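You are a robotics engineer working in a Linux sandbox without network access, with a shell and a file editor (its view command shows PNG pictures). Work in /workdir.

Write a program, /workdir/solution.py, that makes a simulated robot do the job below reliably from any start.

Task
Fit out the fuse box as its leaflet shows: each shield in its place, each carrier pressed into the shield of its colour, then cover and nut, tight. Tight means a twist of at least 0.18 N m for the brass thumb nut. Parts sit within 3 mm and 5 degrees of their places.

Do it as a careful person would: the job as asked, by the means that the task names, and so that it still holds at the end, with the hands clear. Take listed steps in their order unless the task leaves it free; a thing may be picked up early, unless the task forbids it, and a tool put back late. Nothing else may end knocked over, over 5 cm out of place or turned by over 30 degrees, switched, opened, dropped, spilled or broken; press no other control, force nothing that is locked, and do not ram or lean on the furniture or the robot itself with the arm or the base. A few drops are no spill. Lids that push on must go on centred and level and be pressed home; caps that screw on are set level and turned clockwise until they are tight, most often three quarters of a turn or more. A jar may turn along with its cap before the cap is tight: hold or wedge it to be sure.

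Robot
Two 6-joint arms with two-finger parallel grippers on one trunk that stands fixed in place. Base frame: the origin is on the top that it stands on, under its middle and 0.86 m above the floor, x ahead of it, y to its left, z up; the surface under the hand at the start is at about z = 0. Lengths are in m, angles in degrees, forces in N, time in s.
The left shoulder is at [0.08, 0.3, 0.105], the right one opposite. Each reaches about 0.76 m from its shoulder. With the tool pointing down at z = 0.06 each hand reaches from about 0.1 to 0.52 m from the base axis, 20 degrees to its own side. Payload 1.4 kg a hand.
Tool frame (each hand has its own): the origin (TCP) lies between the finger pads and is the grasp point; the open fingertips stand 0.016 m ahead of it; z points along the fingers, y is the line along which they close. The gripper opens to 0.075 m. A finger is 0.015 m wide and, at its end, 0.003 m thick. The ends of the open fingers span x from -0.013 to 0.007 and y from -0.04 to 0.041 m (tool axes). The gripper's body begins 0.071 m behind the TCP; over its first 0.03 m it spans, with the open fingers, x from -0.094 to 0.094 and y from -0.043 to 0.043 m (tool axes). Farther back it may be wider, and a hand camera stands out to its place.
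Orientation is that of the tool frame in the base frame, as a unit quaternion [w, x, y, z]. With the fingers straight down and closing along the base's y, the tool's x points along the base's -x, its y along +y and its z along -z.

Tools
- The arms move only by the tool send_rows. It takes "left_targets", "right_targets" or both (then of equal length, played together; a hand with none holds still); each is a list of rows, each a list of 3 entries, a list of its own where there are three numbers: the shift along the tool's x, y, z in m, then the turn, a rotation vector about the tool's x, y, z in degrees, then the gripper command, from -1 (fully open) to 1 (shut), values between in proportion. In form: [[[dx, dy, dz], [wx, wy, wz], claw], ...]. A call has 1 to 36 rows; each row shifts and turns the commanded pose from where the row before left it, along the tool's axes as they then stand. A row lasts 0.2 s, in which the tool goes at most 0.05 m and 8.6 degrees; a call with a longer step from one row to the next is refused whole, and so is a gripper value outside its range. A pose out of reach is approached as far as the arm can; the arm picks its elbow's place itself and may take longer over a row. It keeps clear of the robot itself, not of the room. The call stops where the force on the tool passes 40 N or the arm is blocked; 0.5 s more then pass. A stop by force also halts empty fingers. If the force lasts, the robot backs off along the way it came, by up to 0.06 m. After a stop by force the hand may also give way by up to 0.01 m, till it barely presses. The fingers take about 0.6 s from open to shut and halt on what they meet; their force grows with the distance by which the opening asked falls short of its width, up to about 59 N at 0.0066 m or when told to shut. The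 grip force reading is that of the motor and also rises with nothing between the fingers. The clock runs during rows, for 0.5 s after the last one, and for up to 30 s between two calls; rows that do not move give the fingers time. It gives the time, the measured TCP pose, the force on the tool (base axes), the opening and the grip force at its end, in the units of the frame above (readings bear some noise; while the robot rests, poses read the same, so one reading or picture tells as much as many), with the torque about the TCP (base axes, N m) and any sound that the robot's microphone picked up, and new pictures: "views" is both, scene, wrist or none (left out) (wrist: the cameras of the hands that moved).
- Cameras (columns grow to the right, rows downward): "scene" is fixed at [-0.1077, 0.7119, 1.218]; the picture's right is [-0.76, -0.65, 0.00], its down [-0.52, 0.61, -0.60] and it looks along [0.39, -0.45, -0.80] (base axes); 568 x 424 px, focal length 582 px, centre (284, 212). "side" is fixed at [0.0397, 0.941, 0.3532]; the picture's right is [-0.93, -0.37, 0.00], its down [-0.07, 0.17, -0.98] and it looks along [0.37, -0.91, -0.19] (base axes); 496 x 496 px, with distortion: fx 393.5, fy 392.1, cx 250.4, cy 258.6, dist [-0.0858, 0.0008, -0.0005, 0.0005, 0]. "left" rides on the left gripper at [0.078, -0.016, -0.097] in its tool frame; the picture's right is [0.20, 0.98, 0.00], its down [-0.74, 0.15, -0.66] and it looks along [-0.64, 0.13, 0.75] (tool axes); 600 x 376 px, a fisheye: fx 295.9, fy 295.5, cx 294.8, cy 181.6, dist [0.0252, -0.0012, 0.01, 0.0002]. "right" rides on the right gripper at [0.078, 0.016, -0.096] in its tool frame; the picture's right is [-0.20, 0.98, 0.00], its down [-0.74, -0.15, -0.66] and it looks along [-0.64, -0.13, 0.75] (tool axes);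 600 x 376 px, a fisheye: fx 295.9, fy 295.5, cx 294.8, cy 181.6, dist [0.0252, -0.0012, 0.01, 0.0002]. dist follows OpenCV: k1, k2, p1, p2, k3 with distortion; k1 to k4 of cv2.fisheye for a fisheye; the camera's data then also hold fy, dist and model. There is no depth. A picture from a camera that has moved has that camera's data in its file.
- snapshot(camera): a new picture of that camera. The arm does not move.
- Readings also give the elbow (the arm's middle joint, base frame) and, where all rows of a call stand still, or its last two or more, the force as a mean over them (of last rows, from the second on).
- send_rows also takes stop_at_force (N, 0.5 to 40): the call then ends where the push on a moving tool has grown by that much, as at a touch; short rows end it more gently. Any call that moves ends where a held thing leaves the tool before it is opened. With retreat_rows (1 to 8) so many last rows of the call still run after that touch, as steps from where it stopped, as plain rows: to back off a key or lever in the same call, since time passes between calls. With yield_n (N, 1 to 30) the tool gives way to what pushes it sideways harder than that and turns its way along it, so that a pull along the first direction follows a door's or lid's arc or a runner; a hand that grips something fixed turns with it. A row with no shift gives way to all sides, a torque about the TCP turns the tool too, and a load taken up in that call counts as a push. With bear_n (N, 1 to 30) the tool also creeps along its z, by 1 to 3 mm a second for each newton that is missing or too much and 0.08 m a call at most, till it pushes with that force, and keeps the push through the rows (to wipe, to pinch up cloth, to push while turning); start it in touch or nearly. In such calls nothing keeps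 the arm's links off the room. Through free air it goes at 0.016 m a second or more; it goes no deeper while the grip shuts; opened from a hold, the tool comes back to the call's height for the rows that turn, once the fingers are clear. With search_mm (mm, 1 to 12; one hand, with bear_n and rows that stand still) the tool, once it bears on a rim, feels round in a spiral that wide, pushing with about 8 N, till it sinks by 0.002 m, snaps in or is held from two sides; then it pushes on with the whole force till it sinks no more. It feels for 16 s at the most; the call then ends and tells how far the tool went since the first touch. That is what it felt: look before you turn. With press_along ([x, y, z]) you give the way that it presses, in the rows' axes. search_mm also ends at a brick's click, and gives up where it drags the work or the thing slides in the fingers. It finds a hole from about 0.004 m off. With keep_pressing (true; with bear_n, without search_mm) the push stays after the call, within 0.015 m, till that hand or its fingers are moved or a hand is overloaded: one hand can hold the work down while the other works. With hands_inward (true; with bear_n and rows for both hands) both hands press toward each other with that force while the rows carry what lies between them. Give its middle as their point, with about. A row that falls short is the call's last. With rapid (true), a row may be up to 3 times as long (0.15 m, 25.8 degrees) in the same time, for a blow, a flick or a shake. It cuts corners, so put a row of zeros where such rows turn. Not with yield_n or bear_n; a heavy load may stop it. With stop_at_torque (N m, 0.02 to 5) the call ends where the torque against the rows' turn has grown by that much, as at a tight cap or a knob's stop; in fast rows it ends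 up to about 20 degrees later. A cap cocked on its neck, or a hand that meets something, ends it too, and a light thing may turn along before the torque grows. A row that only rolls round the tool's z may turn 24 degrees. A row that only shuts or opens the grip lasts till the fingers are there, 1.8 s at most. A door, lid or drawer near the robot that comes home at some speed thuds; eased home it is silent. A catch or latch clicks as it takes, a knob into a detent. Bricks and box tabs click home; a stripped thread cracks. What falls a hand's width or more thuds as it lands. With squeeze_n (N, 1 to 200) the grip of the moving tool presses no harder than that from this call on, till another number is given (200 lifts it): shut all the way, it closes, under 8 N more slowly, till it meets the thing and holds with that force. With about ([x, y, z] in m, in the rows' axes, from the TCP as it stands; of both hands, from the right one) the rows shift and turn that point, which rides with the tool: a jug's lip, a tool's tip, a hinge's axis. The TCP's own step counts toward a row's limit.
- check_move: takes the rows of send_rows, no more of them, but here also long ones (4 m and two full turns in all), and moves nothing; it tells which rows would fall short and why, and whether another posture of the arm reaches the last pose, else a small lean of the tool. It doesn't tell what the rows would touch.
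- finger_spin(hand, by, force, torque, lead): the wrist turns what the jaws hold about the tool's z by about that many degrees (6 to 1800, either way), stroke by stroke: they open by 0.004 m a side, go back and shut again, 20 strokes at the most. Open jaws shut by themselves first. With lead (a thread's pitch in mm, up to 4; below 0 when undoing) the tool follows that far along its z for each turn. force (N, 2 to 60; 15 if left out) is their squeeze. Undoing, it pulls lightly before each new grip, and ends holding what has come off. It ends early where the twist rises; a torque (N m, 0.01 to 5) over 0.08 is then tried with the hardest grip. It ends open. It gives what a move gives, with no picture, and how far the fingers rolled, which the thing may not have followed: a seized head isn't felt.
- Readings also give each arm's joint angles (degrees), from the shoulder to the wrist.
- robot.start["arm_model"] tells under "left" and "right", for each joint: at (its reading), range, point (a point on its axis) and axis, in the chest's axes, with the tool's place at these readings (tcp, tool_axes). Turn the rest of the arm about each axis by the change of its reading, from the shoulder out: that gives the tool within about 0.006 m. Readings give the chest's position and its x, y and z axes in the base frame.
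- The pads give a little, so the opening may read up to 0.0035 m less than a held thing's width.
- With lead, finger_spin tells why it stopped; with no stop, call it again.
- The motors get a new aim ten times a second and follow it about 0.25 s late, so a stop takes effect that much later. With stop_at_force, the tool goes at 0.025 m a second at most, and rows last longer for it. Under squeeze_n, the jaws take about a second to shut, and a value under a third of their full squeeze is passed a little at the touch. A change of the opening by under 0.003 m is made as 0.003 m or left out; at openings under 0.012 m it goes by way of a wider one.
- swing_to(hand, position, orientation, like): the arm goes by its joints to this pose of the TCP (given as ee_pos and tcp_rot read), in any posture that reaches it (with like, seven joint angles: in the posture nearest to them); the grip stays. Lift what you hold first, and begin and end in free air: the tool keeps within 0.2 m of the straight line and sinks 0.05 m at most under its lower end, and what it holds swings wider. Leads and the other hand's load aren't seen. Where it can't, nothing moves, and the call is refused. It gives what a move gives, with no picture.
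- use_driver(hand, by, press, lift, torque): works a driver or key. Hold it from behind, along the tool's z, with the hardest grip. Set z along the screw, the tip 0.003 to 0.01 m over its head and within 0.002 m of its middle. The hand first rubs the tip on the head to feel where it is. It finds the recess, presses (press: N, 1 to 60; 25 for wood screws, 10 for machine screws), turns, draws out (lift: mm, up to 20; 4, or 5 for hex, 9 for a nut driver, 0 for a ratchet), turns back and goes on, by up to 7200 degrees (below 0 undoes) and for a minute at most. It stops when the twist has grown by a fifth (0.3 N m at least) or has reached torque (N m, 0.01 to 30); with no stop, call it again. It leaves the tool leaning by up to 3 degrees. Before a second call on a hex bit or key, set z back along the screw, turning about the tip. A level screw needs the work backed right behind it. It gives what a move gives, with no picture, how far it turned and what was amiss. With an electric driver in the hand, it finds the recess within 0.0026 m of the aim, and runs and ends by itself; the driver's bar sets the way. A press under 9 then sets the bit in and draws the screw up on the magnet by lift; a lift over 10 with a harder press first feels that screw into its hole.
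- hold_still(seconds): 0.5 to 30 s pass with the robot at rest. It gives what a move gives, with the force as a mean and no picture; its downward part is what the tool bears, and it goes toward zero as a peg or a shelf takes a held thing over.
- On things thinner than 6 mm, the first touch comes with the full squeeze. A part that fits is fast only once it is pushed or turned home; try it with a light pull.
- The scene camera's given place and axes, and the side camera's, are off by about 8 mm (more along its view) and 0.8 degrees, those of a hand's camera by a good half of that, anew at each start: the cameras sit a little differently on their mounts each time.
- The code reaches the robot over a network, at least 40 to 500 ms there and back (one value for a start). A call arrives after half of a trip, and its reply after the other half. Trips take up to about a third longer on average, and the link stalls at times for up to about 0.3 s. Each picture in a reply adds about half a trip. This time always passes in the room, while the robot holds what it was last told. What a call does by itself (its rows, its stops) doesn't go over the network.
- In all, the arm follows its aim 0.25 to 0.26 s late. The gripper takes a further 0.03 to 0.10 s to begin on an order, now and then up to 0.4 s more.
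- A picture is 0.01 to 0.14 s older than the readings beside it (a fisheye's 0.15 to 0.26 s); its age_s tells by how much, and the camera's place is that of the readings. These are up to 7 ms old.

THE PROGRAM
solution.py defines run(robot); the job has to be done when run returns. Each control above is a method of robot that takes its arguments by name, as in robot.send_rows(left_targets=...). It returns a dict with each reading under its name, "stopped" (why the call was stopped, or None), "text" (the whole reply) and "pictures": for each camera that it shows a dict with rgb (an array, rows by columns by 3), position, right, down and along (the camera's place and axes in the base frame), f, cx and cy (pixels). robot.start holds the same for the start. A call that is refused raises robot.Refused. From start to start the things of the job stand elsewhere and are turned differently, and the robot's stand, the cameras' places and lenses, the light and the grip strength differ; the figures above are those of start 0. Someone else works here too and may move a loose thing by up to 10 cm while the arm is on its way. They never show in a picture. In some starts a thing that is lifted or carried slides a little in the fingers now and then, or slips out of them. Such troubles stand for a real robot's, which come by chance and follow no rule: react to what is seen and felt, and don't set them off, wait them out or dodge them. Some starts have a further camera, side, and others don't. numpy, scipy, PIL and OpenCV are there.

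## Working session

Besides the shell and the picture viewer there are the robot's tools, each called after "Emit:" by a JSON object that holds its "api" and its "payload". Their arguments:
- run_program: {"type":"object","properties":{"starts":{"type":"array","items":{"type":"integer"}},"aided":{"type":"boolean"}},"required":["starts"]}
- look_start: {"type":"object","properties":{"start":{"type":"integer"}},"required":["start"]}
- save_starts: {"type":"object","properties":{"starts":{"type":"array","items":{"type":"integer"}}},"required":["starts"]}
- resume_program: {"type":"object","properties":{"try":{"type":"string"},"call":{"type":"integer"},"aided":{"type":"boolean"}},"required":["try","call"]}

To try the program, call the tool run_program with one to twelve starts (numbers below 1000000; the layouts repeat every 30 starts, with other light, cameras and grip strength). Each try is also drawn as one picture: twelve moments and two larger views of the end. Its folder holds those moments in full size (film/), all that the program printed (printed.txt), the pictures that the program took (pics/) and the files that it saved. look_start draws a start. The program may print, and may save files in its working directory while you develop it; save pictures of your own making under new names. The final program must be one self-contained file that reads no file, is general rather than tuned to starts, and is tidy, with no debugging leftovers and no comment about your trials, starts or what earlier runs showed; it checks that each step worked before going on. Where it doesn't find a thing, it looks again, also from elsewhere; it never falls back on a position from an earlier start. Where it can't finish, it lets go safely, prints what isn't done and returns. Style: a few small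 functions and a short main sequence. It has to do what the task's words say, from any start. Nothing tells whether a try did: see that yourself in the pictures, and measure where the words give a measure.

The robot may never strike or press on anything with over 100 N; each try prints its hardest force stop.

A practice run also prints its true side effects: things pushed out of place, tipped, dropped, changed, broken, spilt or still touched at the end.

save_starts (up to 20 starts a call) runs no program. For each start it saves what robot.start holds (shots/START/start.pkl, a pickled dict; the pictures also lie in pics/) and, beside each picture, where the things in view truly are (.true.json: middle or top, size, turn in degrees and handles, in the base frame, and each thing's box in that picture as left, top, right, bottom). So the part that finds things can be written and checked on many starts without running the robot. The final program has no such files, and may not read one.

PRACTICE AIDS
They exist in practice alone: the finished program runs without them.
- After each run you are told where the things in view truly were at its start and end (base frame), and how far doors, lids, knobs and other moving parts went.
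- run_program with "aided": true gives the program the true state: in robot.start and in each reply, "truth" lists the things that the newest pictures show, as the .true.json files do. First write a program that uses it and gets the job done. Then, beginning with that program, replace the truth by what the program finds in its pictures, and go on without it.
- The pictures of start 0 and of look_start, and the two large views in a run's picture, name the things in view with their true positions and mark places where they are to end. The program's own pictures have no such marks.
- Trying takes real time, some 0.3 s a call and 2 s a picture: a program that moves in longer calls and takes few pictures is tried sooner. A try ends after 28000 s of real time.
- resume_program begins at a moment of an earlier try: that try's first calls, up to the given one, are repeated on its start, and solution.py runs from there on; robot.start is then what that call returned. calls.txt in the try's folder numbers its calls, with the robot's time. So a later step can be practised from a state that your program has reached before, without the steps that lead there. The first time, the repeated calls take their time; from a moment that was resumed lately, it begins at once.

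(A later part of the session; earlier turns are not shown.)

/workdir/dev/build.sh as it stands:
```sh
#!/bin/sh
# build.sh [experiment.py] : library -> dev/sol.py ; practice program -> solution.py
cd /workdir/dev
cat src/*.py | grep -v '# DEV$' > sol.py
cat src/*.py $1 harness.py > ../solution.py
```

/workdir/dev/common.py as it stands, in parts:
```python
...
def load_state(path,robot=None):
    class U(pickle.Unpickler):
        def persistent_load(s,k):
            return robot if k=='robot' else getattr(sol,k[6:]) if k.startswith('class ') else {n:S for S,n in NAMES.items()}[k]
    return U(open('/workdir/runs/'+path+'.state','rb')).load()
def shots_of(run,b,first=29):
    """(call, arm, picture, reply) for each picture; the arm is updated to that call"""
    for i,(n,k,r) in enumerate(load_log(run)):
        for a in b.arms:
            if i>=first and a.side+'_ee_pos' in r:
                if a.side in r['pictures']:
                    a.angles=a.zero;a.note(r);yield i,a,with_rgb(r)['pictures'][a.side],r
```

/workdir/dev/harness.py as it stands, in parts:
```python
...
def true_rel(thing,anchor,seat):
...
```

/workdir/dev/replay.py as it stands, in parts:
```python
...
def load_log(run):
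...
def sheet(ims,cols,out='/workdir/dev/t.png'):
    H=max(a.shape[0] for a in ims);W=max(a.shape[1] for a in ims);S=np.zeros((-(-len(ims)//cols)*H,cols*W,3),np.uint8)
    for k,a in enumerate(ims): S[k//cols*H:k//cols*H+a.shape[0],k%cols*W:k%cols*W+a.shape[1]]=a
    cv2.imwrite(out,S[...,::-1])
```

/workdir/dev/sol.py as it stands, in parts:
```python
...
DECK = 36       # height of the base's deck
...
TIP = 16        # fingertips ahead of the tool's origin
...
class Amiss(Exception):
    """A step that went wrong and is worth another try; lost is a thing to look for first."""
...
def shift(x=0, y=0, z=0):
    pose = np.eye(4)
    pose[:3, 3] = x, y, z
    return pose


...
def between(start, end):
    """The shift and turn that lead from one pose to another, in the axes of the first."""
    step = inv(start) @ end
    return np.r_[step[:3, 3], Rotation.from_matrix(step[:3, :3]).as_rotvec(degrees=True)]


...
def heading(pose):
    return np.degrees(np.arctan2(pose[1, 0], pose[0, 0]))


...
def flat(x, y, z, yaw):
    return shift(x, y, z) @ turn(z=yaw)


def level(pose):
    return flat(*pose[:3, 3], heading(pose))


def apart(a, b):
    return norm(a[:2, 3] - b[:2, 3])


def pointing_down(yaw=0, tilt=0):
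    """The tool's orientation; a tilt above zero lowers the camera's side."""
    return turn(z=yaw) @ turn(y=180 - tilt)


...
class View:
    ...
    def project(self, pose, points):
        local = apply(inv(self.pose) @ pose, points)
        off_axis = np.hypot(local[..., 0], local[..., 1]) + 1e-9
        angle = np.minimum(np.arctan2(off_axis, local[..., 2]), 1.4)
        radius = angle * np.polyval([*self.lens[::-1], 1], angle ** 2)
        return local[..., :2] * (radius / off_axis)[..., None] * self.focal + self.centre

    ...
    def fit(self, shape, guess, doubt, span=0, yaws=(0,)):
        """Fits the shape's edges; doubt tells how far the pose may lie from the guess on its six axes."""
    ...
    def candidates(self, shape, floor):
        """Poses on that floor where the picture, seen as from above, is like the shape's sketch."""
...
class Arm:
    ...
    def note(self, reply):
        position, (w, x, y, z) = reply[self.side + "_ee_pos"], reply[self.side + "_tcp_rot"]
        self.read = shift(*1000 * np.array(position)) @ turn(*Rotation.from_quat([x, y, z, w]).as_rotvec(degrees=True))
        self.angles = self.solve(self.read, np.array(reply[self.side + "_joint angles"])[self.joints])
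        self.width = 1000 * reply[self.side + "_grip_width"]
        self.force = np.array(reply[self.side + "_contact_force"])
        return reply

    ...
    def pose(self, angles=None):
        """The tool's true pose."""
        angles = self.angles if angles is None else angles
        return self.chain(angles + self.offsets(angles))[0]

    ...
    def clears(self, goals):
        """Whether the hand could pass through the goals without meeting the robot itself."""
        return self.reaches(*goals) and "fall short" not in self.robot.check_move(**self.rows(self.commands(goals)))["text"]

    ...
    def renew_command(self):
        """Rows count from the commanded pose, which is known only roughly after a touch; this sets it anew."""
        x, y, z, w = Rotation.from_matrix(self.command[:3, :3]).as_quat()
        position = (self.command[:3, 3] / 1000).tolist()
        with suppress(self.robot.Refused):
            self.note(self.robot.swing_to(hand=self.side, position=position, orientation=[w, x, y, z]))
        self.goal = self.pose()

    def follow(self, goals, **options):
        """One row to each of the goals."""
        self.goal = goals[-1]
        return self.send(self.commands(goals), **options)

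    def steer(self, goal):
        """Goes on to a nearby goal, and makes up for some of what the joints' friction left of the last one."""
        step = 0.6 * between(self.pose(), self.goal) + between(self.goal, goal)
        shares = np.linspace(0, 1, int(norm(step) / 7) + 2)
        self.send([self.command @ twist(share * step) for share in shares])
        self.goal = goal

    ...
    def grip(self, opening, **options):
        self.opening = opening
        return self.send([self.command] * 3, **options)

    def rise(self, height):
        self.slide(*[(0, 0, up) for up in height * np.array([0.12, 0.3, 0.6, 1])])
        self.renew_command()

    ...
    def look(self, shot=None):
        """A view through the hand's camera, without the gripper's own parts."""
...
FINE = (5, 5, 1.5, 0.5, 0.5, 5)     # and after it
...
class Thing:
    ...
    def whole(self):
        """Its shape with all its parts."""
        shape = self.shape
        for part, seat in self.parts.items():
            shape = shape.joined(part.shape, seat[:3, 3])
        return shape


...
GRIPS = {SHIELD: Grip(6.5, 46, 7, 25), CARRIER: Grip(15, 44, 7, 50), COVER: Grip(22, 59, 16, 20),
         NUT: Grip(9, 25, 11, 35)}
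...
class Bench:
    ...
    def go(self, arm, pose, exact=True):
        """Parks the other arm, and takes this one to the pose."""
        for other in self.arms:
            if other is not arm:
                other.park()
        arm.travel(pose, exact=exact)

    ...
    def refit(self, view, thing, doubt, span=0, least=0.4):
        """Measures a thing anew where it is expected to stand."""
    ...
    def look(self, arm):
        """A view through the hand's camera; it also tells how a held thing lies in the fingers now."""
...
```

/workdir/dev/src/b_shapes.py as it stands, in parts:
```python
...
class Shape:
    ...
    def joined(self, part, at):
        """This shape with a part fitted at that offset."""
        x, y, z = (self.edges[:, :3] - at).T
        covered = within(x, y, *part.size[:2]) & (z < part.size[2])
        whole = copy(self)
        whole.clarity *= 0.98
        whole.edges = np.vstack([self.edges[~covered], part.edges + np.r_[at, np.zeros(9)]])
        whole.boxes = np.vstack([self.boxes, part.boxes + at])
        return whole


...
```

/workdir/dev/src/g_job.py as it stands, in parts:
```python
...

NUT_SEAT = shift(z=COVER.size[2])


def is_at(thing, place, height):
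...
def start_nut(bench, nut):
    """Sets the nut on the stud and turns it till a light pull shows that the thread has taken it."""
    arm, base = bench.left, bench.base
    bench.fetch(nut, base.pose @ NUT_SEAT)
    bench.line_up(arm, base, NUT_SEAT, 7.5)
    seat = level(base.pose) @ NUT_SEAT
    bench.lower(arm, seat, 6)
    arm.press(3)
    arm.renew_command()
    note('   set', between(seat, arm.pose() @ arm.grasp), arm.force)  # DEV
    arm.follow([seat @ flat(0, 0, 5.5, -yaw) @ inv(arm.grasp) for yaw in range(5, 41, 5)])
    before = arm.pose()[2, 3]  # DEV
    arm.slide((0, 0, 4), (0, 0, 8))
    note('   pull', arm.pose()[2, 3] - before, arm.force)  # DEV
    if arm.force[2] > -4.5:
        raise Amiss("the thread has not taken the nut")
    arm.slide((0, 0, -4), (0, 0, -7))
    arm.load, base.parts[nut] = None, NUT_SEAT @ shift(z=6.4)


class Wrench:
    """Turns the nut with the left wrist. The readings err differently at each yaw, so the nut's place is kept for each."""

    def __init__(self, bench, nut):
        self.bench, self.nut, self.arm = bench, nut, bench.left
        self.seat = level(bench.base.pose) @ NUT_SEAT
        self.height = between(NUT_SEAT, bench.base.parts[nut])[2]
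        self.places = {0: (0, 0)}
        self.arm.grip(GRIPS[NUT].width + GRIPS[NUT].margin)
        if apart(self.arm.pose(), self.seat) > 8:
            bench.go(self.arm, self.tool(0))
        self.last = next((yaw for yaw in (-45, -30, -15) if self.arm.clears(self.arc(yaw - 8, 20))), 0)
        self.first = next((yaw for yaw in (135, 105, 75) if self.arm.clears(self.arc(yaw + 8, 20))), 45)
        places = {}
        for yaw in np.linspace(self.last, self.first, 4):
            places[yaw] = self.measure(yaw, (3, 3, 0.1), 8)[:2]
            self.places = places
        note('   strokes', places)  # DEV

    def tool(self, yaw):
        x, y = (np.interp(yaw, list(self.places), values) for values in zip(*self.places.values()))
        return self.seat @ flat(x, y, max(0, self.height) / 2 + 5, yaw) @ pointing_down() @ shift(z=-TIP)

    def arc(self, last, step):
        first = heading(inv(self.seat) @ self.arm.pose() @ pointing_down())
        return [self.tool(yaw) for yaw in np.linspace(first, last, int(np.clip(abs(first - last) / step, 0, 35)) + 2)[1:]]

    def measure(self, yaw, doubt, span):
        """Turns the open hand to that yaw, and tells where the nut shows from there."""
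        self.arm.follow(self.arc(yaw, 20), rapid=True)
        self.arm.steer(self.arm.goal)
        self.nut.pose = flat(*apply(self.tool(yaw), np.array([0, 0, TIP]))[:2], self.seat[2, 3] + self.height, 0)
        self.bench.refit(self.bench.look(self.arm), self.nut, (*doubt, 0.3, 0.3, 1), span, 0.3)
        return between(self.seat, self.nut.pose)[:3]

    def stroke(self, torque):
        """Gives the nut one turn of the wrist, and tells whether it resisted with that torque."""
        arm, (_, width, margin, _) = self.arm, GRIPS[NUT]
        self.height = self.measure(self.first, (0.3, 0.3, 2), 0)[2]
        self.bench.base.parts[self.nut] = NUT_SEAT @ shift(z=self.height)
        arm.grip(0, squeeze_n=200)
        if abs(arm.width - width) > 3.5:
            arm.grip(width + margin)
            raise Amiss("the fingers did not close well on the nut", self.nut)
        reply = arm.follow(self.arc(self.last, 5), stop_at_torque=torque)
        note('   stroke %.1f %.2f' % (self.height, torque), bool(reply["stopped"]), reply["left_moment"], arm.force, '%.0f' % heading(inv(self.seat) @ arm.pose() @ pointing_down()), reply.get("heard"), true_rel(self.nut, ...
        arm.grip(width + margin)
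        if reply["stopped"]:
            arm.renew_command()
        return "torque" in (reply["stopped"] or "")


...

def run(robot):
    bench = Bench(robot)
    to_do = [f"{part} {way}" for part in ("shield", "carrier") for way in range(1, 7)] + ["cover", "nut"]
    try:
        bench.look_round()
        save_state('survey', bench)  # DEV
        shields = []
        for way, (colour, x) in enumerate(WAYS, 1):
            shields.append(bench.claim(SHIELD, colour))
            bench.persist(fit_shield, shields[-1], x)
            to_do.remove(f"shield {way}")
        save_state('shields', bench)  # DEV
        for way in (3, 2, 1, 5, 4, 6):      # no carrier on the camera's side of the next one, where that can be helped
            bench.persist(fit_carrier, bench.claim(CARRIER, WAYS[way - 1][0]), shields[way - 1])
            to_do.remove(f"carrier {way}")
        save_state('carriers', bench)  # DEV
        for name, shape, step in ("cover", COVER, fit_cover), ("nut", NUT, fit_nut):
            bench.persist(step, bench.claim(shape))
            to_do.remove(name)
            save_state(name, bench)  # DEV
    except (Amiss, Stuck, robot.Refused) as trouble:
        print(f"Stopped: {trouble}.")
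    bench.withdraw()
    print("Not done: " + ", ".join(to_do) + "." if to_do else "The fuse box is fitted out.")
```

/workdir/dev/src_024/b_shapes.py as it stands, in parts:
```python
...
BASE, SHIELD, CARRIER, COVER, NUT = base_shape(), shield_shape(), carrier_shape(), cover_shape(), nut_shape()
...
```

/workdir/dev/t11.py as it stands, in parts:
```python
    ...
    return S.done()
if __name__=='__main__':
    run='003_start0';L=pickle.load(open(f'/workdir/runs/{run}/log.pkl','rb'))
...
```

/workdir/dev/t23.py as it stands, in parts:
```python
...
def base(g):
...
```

View /workdir/dev/t.png

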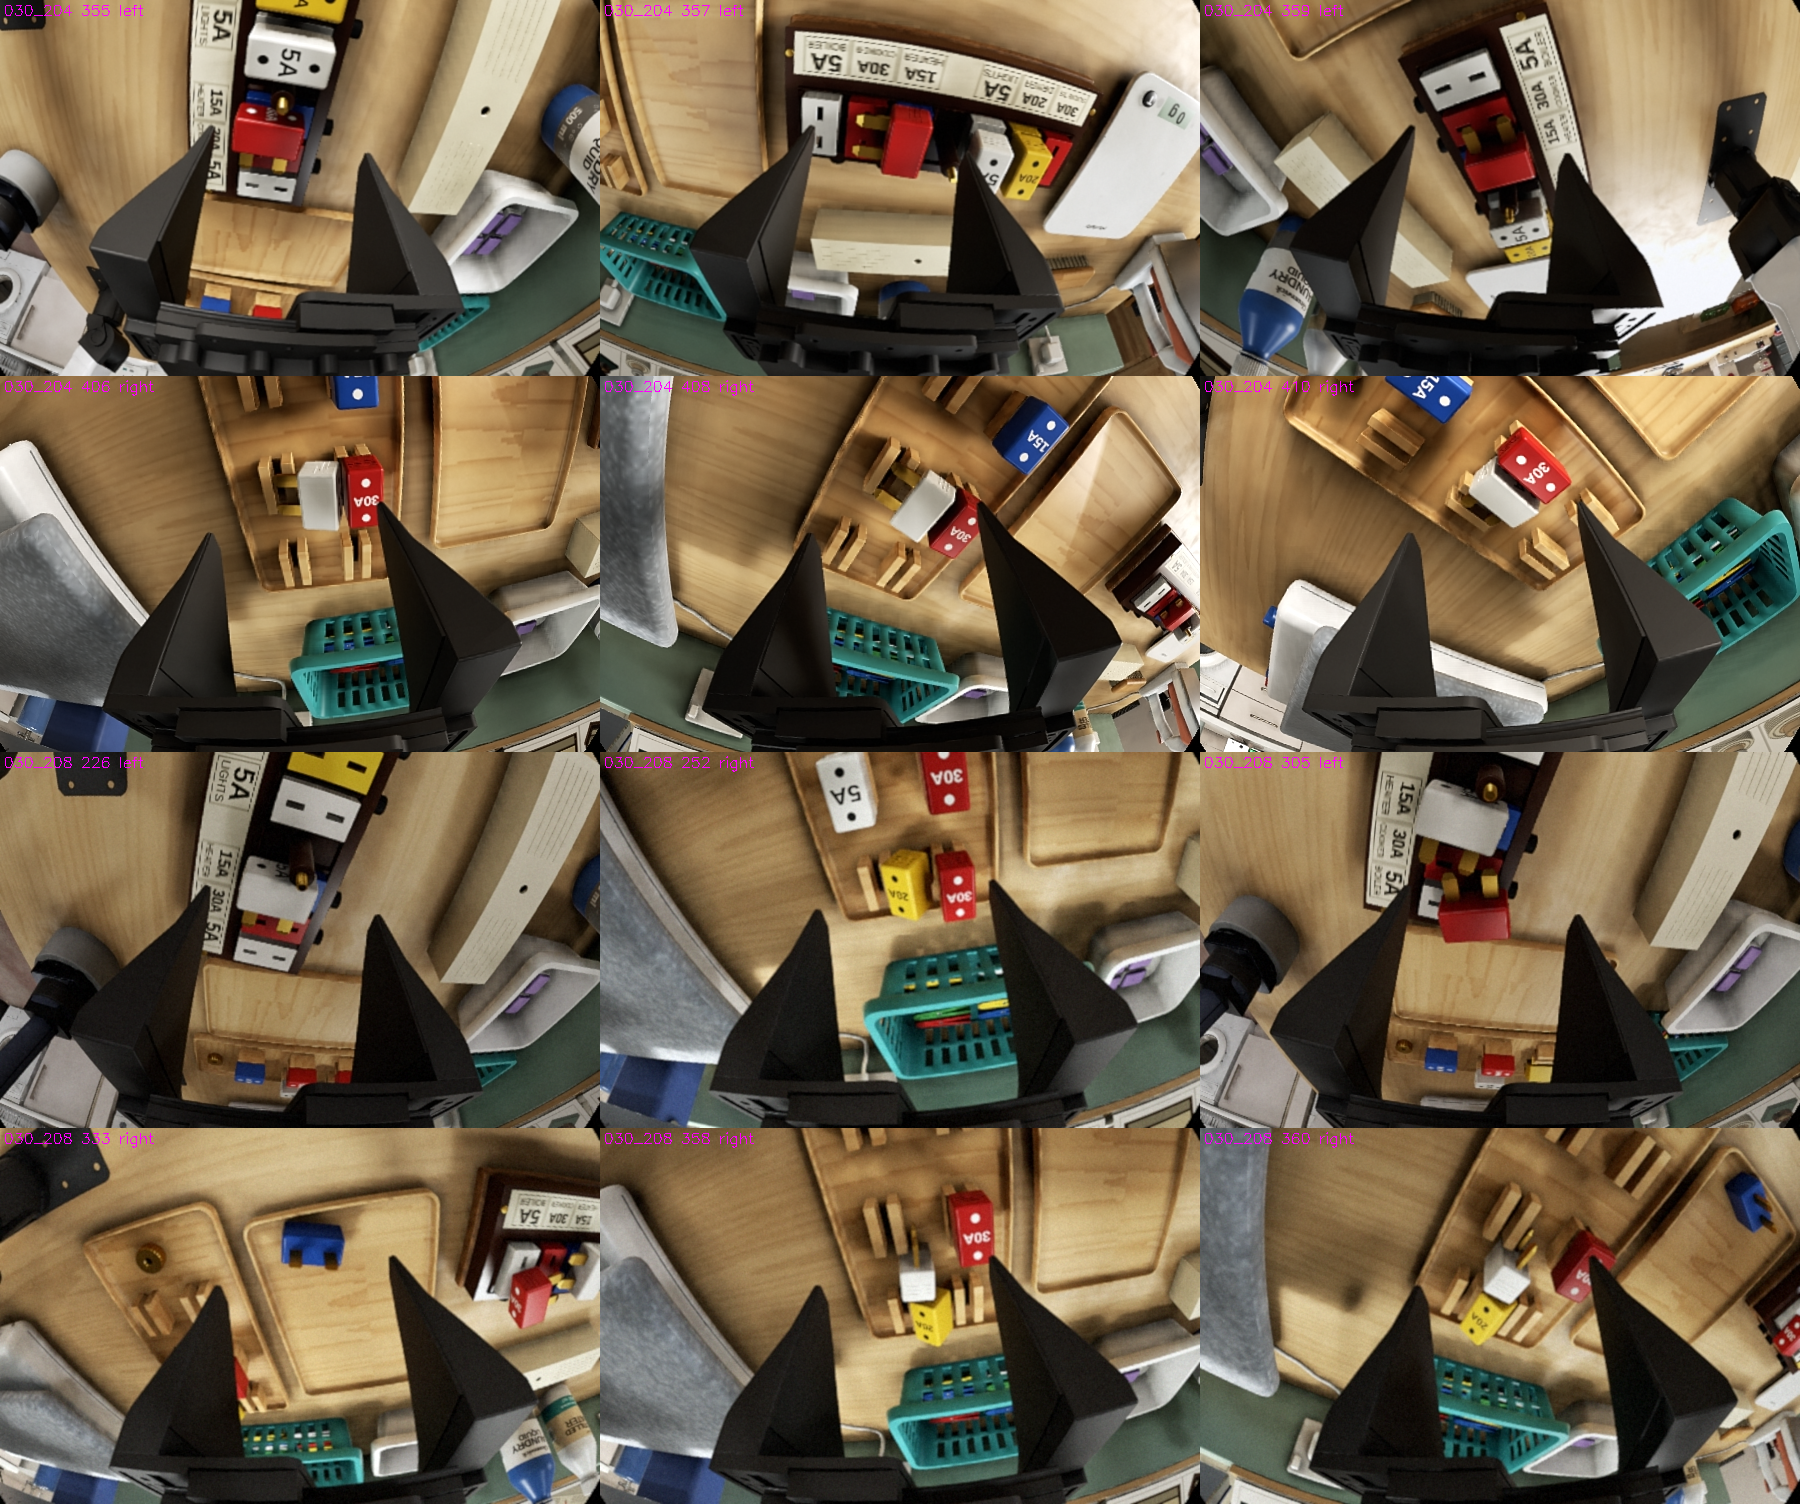

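```bash
cd /workdir/dev; cp -r src src_029; python3 - <<'E'
import re
def sub(f,a,b):
    s=open(f).read();assert s.count(a)==1,(f,a,s.count(a));open(f,'w').write(s.replace(a,b))
sub('src/b_shapes.py','''        whole.clarity *= 0.98
''','''        whole.clarity *= 0.98
        if part.large:
            whole.size, whole.sketch, whole.mix = part.size, part.sketch, part.mix
''')
s=open('src/g_job.py').read()
a=s.index('class Wrench');b=s.index('def run(robot)')
s=s[:a]+'''class Wrench:
    """Turns the nut with the left wrist. The readings err differently at each yaw, so the nut's place is kept for each."""

    def __init__(self, bench, nut):
        self.bench, self.nut, self.arm = bench, nut, bench.left
        self.seat = level(bench.base.pose) @ NUT_SEAT
        self.height = between(NUT_SEAT, bench.base.parts[nut])[2]
        self.arm.grip(GRIPS[NUT].width + GRIPS[NUT].margin)
        self.yaws, self.places = np.linspace(-45, 135, 4), np.zeros((4, 2))
        if apart(self.arm.pose(), self.seat) > 12:
            bench.go(self.arm, shift(z=15) @ self.tool(0))
        last = next((yaw for yaw in (-45, -30, -15) if self.arm.clears(self.arc(yaw - 8, 20))), 0)
        first = next((yaw for yaw in (135, 105, 75) if self.arm.clears(self.arc(yaw + 8, 20))), 45)
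        self.yaws = np.linspace(last, first, 4)
        for k, yaw in enumerate(self.yaws):
            self.places[k:] += self.drift(yaw, 3, 8 if k else 15)
        note('   strokes', self.yaws, self.places.ravel())  # DEV

    def tool(self, yaw):
        x, y = (np.interp(yaw, self.yaws, values) for values in self.places.T)
        return self.seat @ flat(x, y, self.height / 2 + 5, yaw) @ pointing_down() @ shift(z=-TIP)

    def yaw(self):
        return heading(inv(self.seat) @ self.arm.pose() @ pointing_down())

    def arc(self, last, step, sink=0):
        shares = np.linspace(0, 1, int(np.clip(abs(self.yaw() - last) / step, 0, 35)) + 2)[1:]
        return [shift(z=-sink * share) @ self.tool(self.yaw() + share * (last - self.yaw())) for share in shares]

    def drift(self, yaw, doubt, span):
        """Turns the open hand to that yaw, and tells how far the nut shows from its place there."""
        self.arm.follow(self.arc(yaw, 20), rapid=True)
        self.arm.steer(self.arm.goal)
        self.nut.pose = expected = self.tool(yaw) @ shift(z=TIP + 5 - self.height / 2) @ pointing_down()
        self.bench.refit(self.bench.look(self.arm), self.nut, (doubt, doubt, 0.1, 0.3, 0.3, 1), span, 0.3)
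        return (inv(self.seat) @ (self.nut.pose - expected))[:2, 3]

    def stroke(self, torque):
        """Gives the nut one turn of the wrist, and tells whether it resisted with that torque."""
        arm, (_, width, margin, _) = self.arm, GRIPS[NUT]
        drift = self.drift(self.yaws[-1], 1.5, 6)
        self.places += drift
        if norm(drift) > 0.7:
            arm.steer(self.tool(self.yaws[-1]))
        arm.grip(0, squeeze_n=200)
        if abs(arm.width - width) > 3.5:
            arm.grip(width + margin)
            raise Amiss("the fingers did not close well on the nut", self.nut)
        reply = arm.follow(self.arc(self.yaws[0], 5, 1.5), stop_at_torque=torque)
        self.height = max(0, self.height - PITCH * (self.yaws[-1] - self.yaw()) / 360)
        self.bench.base.parts[self.nut] = NUT_SEAT @ shift(z=self.height)
        note('   stroke %.1f %.2f' % (self.height, torque), drift, bool(reply["stopped"]), reply["left_moment"], arm.force, '%.0f' % self.yaw(), reply.get("heard"), true_rel(self.nut, self.bench.base, NUT_SEAT))  # DEV
        arm.grip(width + margin)
        if reply["stopped"]:
            arm.renew_command()
        return "torque" in (reply["stopped"] or "")


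def fit_nut(bench, nut):
    """The nut is tight once it is down on the cover and has stopped two strokes running."""
    if nut not in bench.base.parts:
        start_nut(bench, nut)
    wrench, stops, torque = Wrench(bench, nut), 0, 0.32
    for _ in range(int(3400 / np.ptp(wrench.yaws))):
        stops = stops + 1 if wrench.stroke(torque) else 0
        if stops >= 2 and wrench.height < 2:
            bench.left.rise(30)
            return
        if wrench.height == 0:                      # N m; a weak grip may slip before the higher torques
            torque = max(0.22, torque - 0.025)
    raise Amiss("the nut is not tight")


'''+s[b:]
s=s.replace('''NUT_SEAT = shift(z=COVER.size[2])
''','''NUT_SEAT = shift(z=COVER.size[2])
PITCH = 1       # of the stud's thread
''')
open('src/g_job.py','w').write(s)
E
grep -h "stroke " /workdir/runs/029_start19[2467]/notes.txt | awk '{print $1,$3,$4,$5}' | tr '\n' ';' ; echo; for r in /workdir/runs/029_*; do grep -c "stroke " $r/notes.txt; grep -h "strokes" $r/notes.txt; done
```

```text
[577] 5.1 0.32 False;[583] 5.1 0.32 False;[589] 5.2 0.32 False;[595] 4.6 0.32 False;[601] 4.0 0.32 False;[607] 3.6 0.32 False;[613] 3.0 0.32 False;[619] 2.9 0.32 False;[625] 2.6 0.32 False;[631] 1.8 0.32 False;[637] 1.0 0.32 False;[643] 0.6 0.32 True;[650] 0.0 0.32 True;[551] 4.5 0.32 False;[557] 5.0 0.32 False;[563] 5.1 0.32 False;[569] 4.7 0.32 False;[575] 4.1 0.32 False;[581] 3.5 0.32 False;[587] 2.9 0.32 False;[593] 2.4 0.32 False;[599] 2.4 0.32 False;[605] 1.3 0.32 False;[611] 0.6 0.32 False;[617] 0.0 0.32 True;[624] 0.2 0.29 True;[600] 5.4 0.32 False;[606] 5.6 0.32 False;[612] 5.5 0.32 False;[618] 4.2 0.32 False;[624] 4.2 0.32 False;[630] 3.4 0.32 False;[636] 3.7 0.32 False;[642] 1.9 0.32 False;[648] 2.4 0.32 False;[654] 1.9 0.32 False;[660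] 0.3 0.32 False;[666] 1.1 0.29 True;[673] -0.0 0.29 True;[556] 5.3 0.32 False;[562] 5.9 0.32 False;[568] 5.2 0.32 False;[574] 5.1 0.32 False;[580] 4.5 0.32 False;[586] 4.0 0.32 False;[592] 3.2 0.32 False;[598] 3.1 0.32 False;[604] 3.0 0.32 False;[610] 2.1 0.32 False;[616] 1.9 0.32 False;[622] 1.2 0.32 True;[629] 1.3 0.32 True;
13
[572]    strokes {np.float64(-45.0): array([ 5.6, -1.9]), np.float64(15.0): array([ 4.4, -2.8]), np.float64(75.0): array([ 5.5, -4.5]), np.float64(135.0): array([ 6.6, -3.5])}
0
13
[546]    strokes {np.float64(-45.0): array([ 3.5, -0.1]), np.float64(15.0): array([ 1.9, -0.8]), np.float64(75.0): array([ 2.6, -2.1]), np.float64(135.0): array([ 3.9, -2.5])}
0
13
[595]    strokes {np.float64(-45.0): array([ 5.4, -1.5]), np.float64(15.0): array([ 5.4, -3.5]), np.float64(75.0): array([ 6.3, -5.2]), np.float64(135.0): array([ 7.7, -5.1])}
13
[551]    strokes {np.float64(-45.0): array([ 2.4, -0.2]), np.float64(15.0): array([ 2.5, -1.6]), np.float64(75.0): array([ 2.9, -3.1]), np.float64(135.0): array([ 4.6, -3.5])}
13
[561]    strokes {np.float64(-45.0): array([ 2.4, -0.5]), np.float64(15.0): array([ 1.6, -1.5]), np.float64(75.0): array([ 3.1, -3.3]), np.float64(135.0): array([ 4.2, -2.6])}
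0
13
[546]    strokes {np.float64(-45.0): array([1.5, 0.5]), np.float64(15.0): array([ 0.6, -0.4]), np.float64(75.0): array([ 1.2, -1.1]), np.float64(135.0): array([ 2.4, -0.7])}
13
[586]    strokes {np.float64(-45.0): array([1.7, 1.9]), np.float64(15.0): array([1. , 0.3]), np.float64(75.0): array([ 2.4, -1.5]), np.float64(135.0): array([ 4. , -0.7])}
9
[623]    strokes {np.float64(-45.0): array([ 3.2, -1.2]), np.float64(15.0): array([ 1.7, -2.4]), np.float64(75.0): array([ 3.4, -4.5]), np.float64(135.0): array([ 5.4, -4.6])}
0
```

```bash
cd /workdir/dev; sed -i 's/NUT_SEAT @ shift(z=6.4)/NUT_SEAT @ shift(z=6)/' src/g_job.py; ./build.sh; ls ../runs/029_start202/*.state; grep state ../runs/029_start202/notes.txt; cat > t51.py <<'E'
from common import *
b=load_state('029_start202/cover')
nut=[t for t in b.things if t.shape is NUT][0]
b.base.parts[nut]=NUT_SEAT@shift(z=2.5)
W=b.base.whole();print(len(W.edges),W.clarity,b.base.pose[:3,3])
for i,a,p,r in shots_of('029_start202',b,681):
    if i>735: break
    v=a.look((p,a.angles))
    out=[]
    for g in v.candidates(W,DECK):
        f=v.fit(W,g,FINE,18,(-4,-2,0,2,4));f=v.fit(W,f.pose,FINE)
        out.append('%s %.0f %.2f %.2f'%(f.pose[:3,3],heading(f.pose),f.score,f.count/len(W.edges)))
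    print(i,a.side,out)
E
python3 t51.py
```

```text
../runs/029_start202/carriers.state
../runs/029_start202/cover.state
../runs/029_start202/shields.state
../runs/029_start202/survey.state
[32] state survey after call 32
[226] state shields after call 226
[510] state carriers after call 510
[543] state cover after call 543
518 0.7536419414749017 [260.2 147.   36.8]
682 left ['[259.7 145.   36.9] -96 1.04 0.50', '[252.7  78.   36.8] -96 0.58 0.68']
684 left ['[258.8 130.7  36.7] -96 0.89 0.39', '[163.5 126.   37.6] -96 0.28 0.52']
686 left ['[258.4 144.5  35.9] -95 1.06 0.21']
688 left ['[248.1  34.3  35.3] -96 0.48 0.78', '[259.4 142.9  35.4] -96 1.08 0.71']
691 right ['[352.1  92.2  33.7] -118 0.12 0.52', '[172.9 182.7  34.8] -69 0.18 0.78', '[ 70.5 129.8  39.6] -70 0.13 0.42']
694 left []
697 right []
700 left ['[389.  176.7  38.3] -134 0.09 0.79']
702 left ['[169.  145.4  33.1] -96 0.27 0.75', '[179.8 222.2  38. ] -99 0.22 0.57']
704 left []
707 left ['[260.8 145.   36.4] -96 1.04 0.49', '[254.8  84.6  36.3] -96 0.63 0.62']
709 left ['[259.  131.5  36.8] -96 0.92 0.38', '[162.2 111.5  37.9] -96 0.30 0.52', '[163.6 122.8  38.7] -96 0.30 0.50', '[157.9  72.5  37.5] -96 0.25 0.63']
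711 left ['[258.6 144.2  35.8] -95 1.02 0.25']
713 left ['[258.5 143.5  35.2] -96 1.08 0.69', '[247.   32.5  35.1] -96 0.47 0.75']
716 right ['[174.6 182.9  34. ] -68 0.13 0.77', '[349.2  87.4  36. ] -117 0.12 0.51', '[ 67.3 124.5  39.6] -73 0.13 0.38']
719 left []
722 right []
725 left ['[382.8 173.6  36.8] -134 0.10 0.70']
727 left ['[170.2 145.7  33.4] -96 0.24 0.72', '[178.8 223.4  35.6] -96 0.28 0.56']
729 left []
732 right ['[170.3 -36.9  36.3] -64 0.13 0.58', '[318.7   2.1  39.1] -92 0.19 0.64', '[128.1  37.9  38.4] -64 0.12 0.75']
734 right ['[ 145.  -277.5   36.1] -94 0.21 0.61']
```

```bash
cd /workdir/runs; grep -h "^\[[0-9]*\] take" 029*/notes.txt 027*/notes.txt | awk '{k=($3=="carrier"||$3=="shield")?$3" "$4" "$6:$2" "$3" "$5; c[k]++} END{for(k in c)print k,c[k]}' | sort -k1,2 -k3n | tr '\n' ';'; echo; grep -B32 -A3 "AMISS" 029_start193/notes.txt | grep -v gap | tail -50; tail -3 029_start193/printed.txt
```

```text
take blue left 45;take blue right 20;take cover tilt 25;take nut tilt 38;take red left 100;take red right 43;take white left 91;take white right 48;take yellow left 48;take yellow right 23;
[69] STOPPED left stopped in row 4 (left hand): the held thing left the tool; the commanded pose is now the measured o 21.7 [-0.6 -0.2 -0.3]
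[69] AMISS the yellow shield is no longer in the left hand
[71] find yellow shield left [array([202.6,  -9.6,   4.6])]
[71] take yellow shield left tilt 0 [202.6  -9.6   4.6]
[73]     yellow shield 0.70 73 [ 0.4  0.9  0.4 -0.  -0.   0.3]
--
[197]    down [-3.1 -0.7  3.8  0.2  0.1  0. ] [-1.5 -0.4  3. ] []
[202]    down [-0.2 -1.   2.4  0.2  0.1 -0.1] [ 0.2 -0.4  4.4] []
[202]    down [-0.2 -1.   2.4  0.2  0.1 -0.1] [ 0.2 -0.4  4.4] []
[206]     white shield 0.87 59 [-0.1  0.6 -2.   0.2  0.4 -0.5]
[206]     base 0.59 208 [ 0.1  0.3  0.4  0.5 -0.1 -0.1]
[206] PLACED white shield [ 0.5 -0.4 -0.2 -0.2  0.6 -0.4] TRUE [ 0.4  0.5  0.  -0.   0. ]
[206] state shields after call 206
[206] take white carrier right tilt 4 [ 212.9 -244.5    5. ]
[209]     white carrier 0.63 72 [ 0.2  1.4  1.4 -0.   0.  -0.1]
[212]     white carrier 0.61 72 [-0.2 -0.7  0.5  0.2  0.   0.1]
[216]    width 43.1
[220]     held white carrier 0.54  [ 0.  -0.  -0.9 -0.  -0.6 -0. ]
[220]     white shield 0.67 52 [ 0.2 -6.4  2.7  0.7 -0.   0.1]
[220]    rel [-3.1  9.1 27.  -0.2  0.1  0.1] TRUE [-3.1  9.3 25.  -0.   1. ]
[223]     held white carrier 0.51  [ 0.5 -0.   0.3 -0.  -0.3 -0. ]
[223]     white shield 0.69 41 [-0.1  0.4  1.6 -0.1 -0.1  0.3]
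[223]    rel [ 1.1 -0.7 18.   0.2 -0.5 -0.1] TRUE [ 0.5 -0.5 17.  -0.   1. ]
[226]    down [-0.4  0.2 11.1  0.1  0.5 -0.3] [-0.3  2.1 14.1] []
[226] AMISS the white carrier is caught on an edge
[230]     held white carrier 0.54  [ 0.  -0.   0.1 -0.  -0.  -0. ]
[230]     white shield 0.66 64 [ 0.   0.1  0.9 -0.2  0.1  0. ]
[230]    rel [-0.2 -1.  28.4 -0.  -0.3 -0.1] TRUE [-0.5 -1.6 28.  -0.   1. ]
--
[448]     held blue carrier 0.55  [ 0.   0.   0.  -0.  -0.1  0. ]
[448]     blue shield 0.61 36 [-0.2  0.4 -0.1  0.  -0.  -0.2]
[448]    rel [-0.2 -1.1 20.2 -0.3 -0.2  0.4] TRUE [ 0.4 -0.9 19.  -0.   1. ]
[451]    down [ 0.2 -0.9  4.5  0.3 -0.1  0.1] [ 0.8 -1.   6.9] []
[452] STOPPED left stopped in row 17 (left hand): the force on the tool changed by as much as was asked; the commanded  43.1 [ 1.  -1.8 15.4]
[452]    pushed [-0.4 -0.1 -8.7  0.7  0.1  0.3] [ 1.  -1.8 15.4] True
[455] PLACED blue carrier [ 0.  0. -9.  0.  0. -0.]
[455] take white carrier right tilt 4 [ 293.6 -246.3    5. ]
[458]     white carrier 0.73 72 [-0.2  0.3 -0.5  0.1 -0.4 -0.1]
[461]     white carrier 0.65 72 [ 0.9 -0.4  0.6  0.   0.3 -0.3]
[465]    width 43.1
[469]     held white carrier 0.47  [-0.9 -0.1 -4.1 -0.   0.4 -0. ]
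[469]     white shield 0.65 50 [ 0.5 -4.7  2.4  0.4  0.6 -0.5]
[469]    rel [-3.2  5.9 24.3 -0.   1.1  0.9] TRUE [-3.9  6.2 22.   1.   1. ]
[472]     held white carrier 0.45  [-0.4 -0.1 -0.3 -0.   0.1 -0. ]
[472]     white shield 0.56 19 [-0.5 -1.7  0.6  0.  -0.2  0.3]
[472]    rel [ 3.4  0.3 16.6 -0.4 -0.6 -0.4] TRUE [ 2.4  0.6 14.  -1.   1. ]
[475]    down [ 2.7 -0.3 11.8  0.1  0.  -0.2] [ 0.7  2.4 17.7] []
[475] AMISS the white carrier is caught on an edge
[477] STOPPED right out of reach 43.1 [-0.7 -1.7 -2. ]
[480]     held white carrier 0.55  [-0.3  0.  -0.2 -0.   0.1 -0. ]
Stopped: the right hand finds no way to [214.  97. 122.].
Not done: carrier 6, cover, nut.
calls 488 cpu 77 real 1463
```

```bash
cd /workdir/runs; grep -h "^\[[0-9]*\] take" 029*/notes.txt 027*/notes.txt 025*/notes.txt | sed -E 's/.*take (red |blue |white |yellow )?([a-z]+) ([a-z]+) tilt ([0-9]+).*/\2 \3 \4/' | sort -k1,2 -k3n | uniq -c | awk '{printf "%s %s %s: %s; ",$2,$3,$4,$1}'
```

```text
carrier left 0: 207; carrier right 0: 6; carrier right 2: 10; carrier right 4: 30; carrier right 6: 32; carrier right 8: 57; carrier right 10: 24; carrier right 12: 12; carrier right 14: 6; carrier right 16: 24; cover left 0: 36; nut left 0: 30; nut left 2: 2; nut left 4: 1; nut right 5: 1; nut right 15: 32; shield left 0: 170; shield left 2: 18; shield left 4: 12; shield left 6: 8; shield left 8: 5; shield left 10: 6; shield left 12: 9; shield left 14: 2; shield right 0: 8; 
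```

```bash
cd /workdir/dev; cat > drops.py <<'E'
"""cases of toppled carriers: bench, thing, search views, close views, truth"""
from common import *
import re,glob,ast,os
def cases(kind='carrier'):
    for d in sorted(glob.glob('/workdir/runs/030_*')):
        run=d.split('/')[-1];N=open(d+'/notes.txt').read().split('\n');L=load_log(run)
        for k,l in enumerate(N):
            m=re.match(r'\[(\d+)\] DROP (\d+) (.*) \[(.*)\]',l)
            if not m or kind not in m[3]: continue
            first,n=int(m[1]),int(m[2])
            t=[x for x in N if re.match(r'\[\d+\] TRUTH %d '%n,x)][0];last=int(t[1:t.index(']')])
            close=[int(x[1:x.index(']')]) for x in N if x.endswith('CLOSE %d'%n)]
            tr=ast.literal_eval(t.split(' ',3)[3])
            yield run,n,m[3],np.array(m[4].split(),float),first,last,close,tr
def load(case):
    run,n,name,at,first,last,close,tr=case
    b=load_state(f'{run}/drop{n}')
    thing=min((t for t in b.things if str(t)==name),key=lambda t:norm(t.pose[:3,3]-at))
    search,near=[],[]
    for i,a,p,r in shots_of(run,b,first):
        if i>max(close+[last]): break
        v=a.look((p,a.angles));v.call=i;v.arm=a.side
        (search if i<=last else near).append(v)
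    return b,thing,search,near
TOPPLED=[c for c in cases() if c[-1] and not(c[-1]['tilt']==0)]
if __name__=='__main__':
    print(len(TOPPLED))
    ims=[]
    for c in TOPPLED:
        b,thing,search,near=load(c);ctr=1000*np.array(c[-1]['centre'])
        row=[]
        for v in near[:3]:
            u=v.project(np.eye(4),ctr).astype(int);im=cv2.copyMakeBorder(v.rgb.astype(np.uint8),80,80,80,80,0)
            u=np.clip(u,0,(599,375));row.append(im[u[1]:u[1]+160,u[0]:u[0]+160].copy())
        while len(row)<3: row.append(np.zeros((160,160,3),np.uint8))
        im=np.hstack(row);cv2.putText(im,f"{c[0][-3:]}#{c[1]} {c[2][:3]} {c[-1]['tilt']}",(3,15),0,.5,(0,255,0),1);ims.append(im)
    sheet(ims,4)
E
python3 drops.py
```

```text
31
```

View /workdir/dev/t.png

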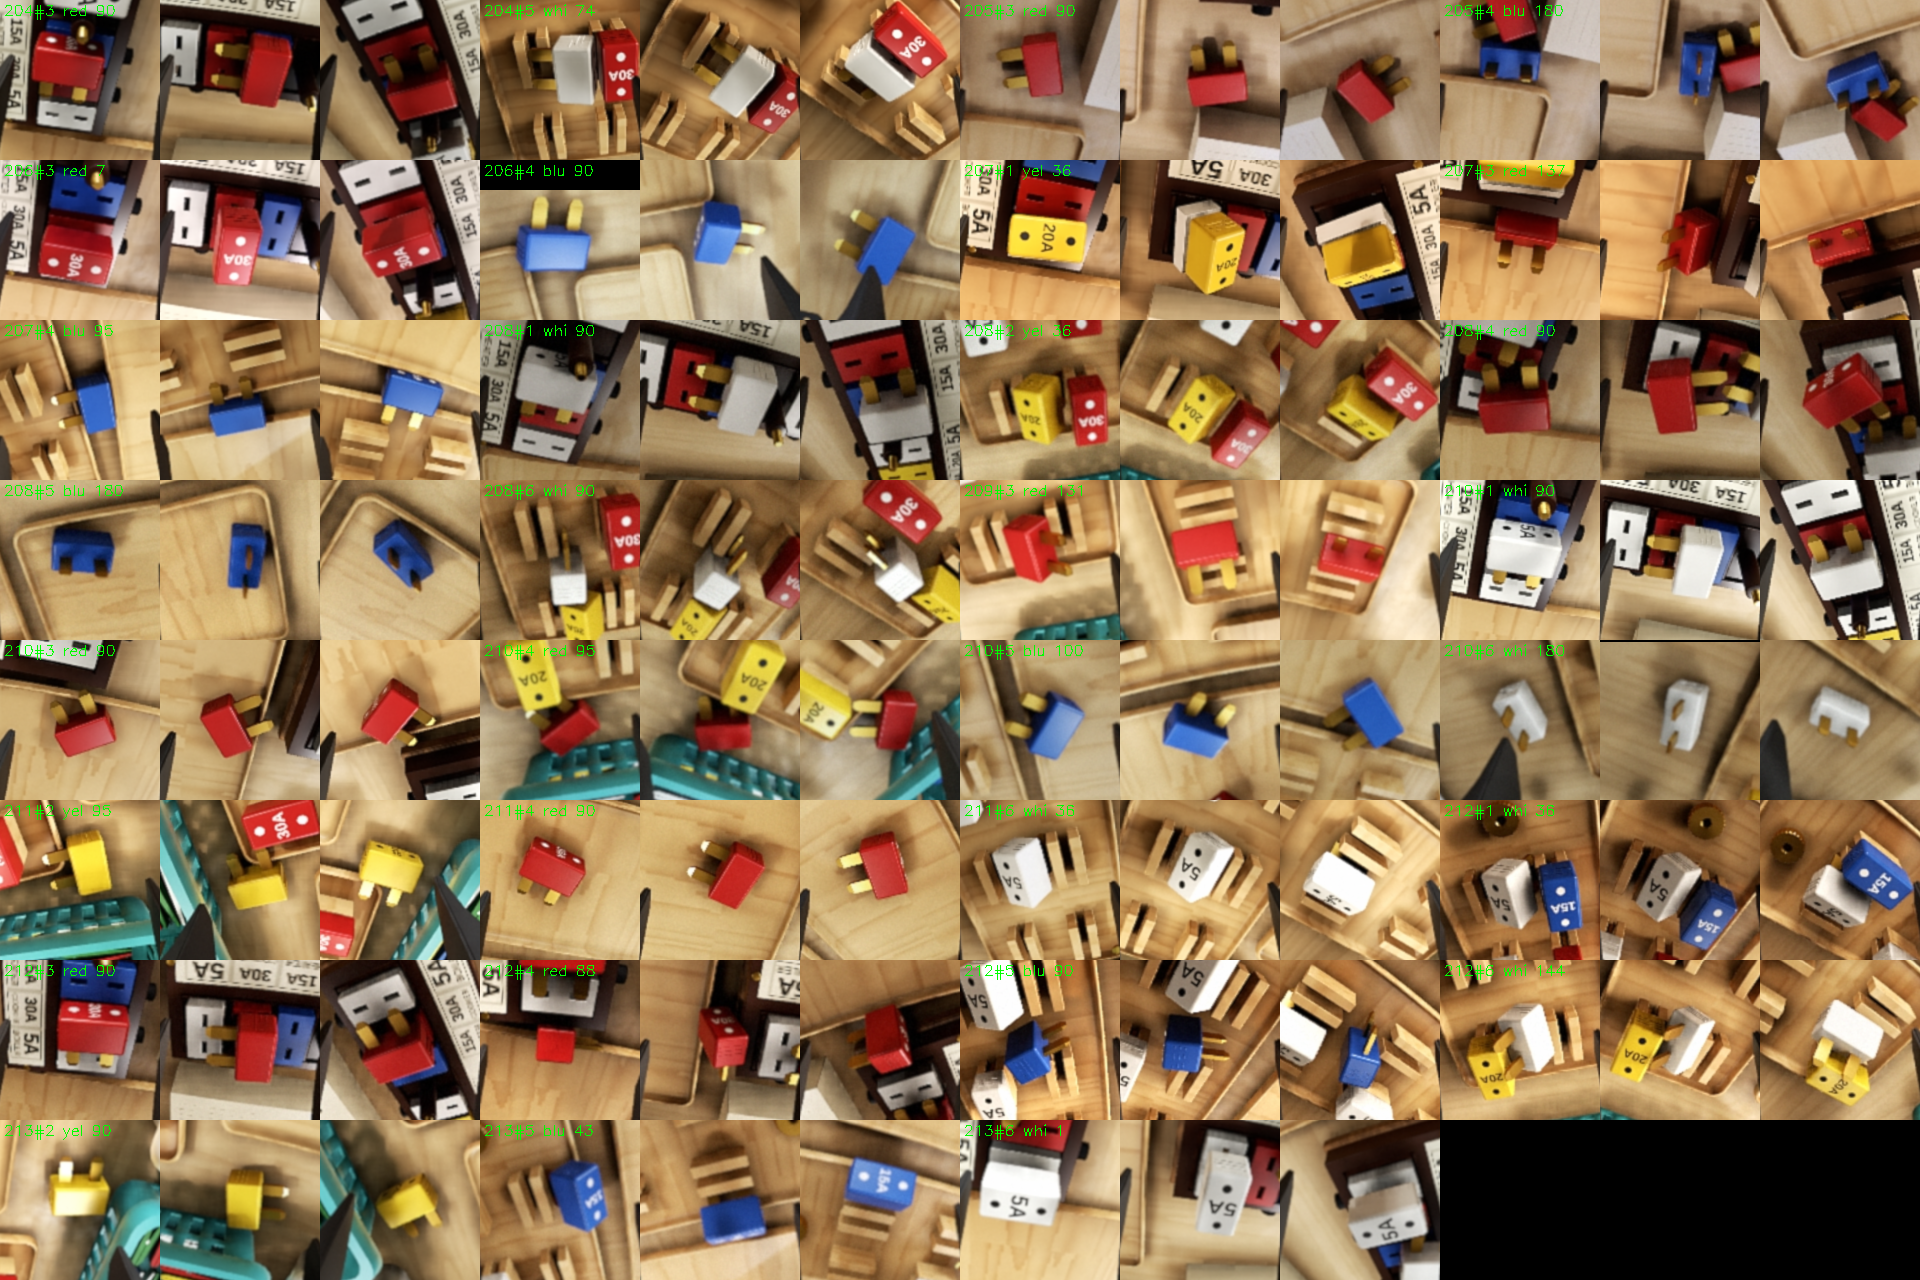

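```bash
cd /workdir/dev; nproc; free -g | head -2; cat > t52.py <<'E'
from drops import *
def tint(self,colour):
    red,green,blue=np.moveaxis(self.rgb,2,0)
    return self.free*{"red":(red>2.1*green)&(red>50),"blue":(blue>1.4*green)&(blue>40),"yellow":(green>2.6*blue)&(green>0.68*red)&(red>60),
       "white":(blue>0.72*red)&(red>0.8*blue)&(red>70)}[colour]
ims=[]
for c in TOPPLED:
    b,thing,search,near=load(c);ctr=1000*np.array(c[-1]['centre'])
    row=[]
    for v in near[:3]:
        im=v.rgb.astype(np.uint8);m=tint(v,thing.colour)>0
        im[m]=(0,255,0)
        u=v.project(np.eye(4),ctr).astype(int);im=cv2.copyMakeBorder(im,80,80,80,80,0)
        u=np.clip(u,0,(599,375));row.append(im[u[1]:u[1]+160,u[0]:u[0]+160].copy())
    im=np.hstack(row);cv2.putText(im,f"{c[0][-3:]}#{c[1]} {c[2][:3]} {c[-1]['tilt']}",(3,15),0,.5,(255,0,255),1);ims.append(cv2.resize(im,None,fx=.75,fy=.75,interpolation=cv2.INTER_AREA))
sheet(ims,4)
E
python3 t52.py
```

```text
2
               total        used        free      shared  buff/cache   available
Mem:               3           0           3           0           0           3
```

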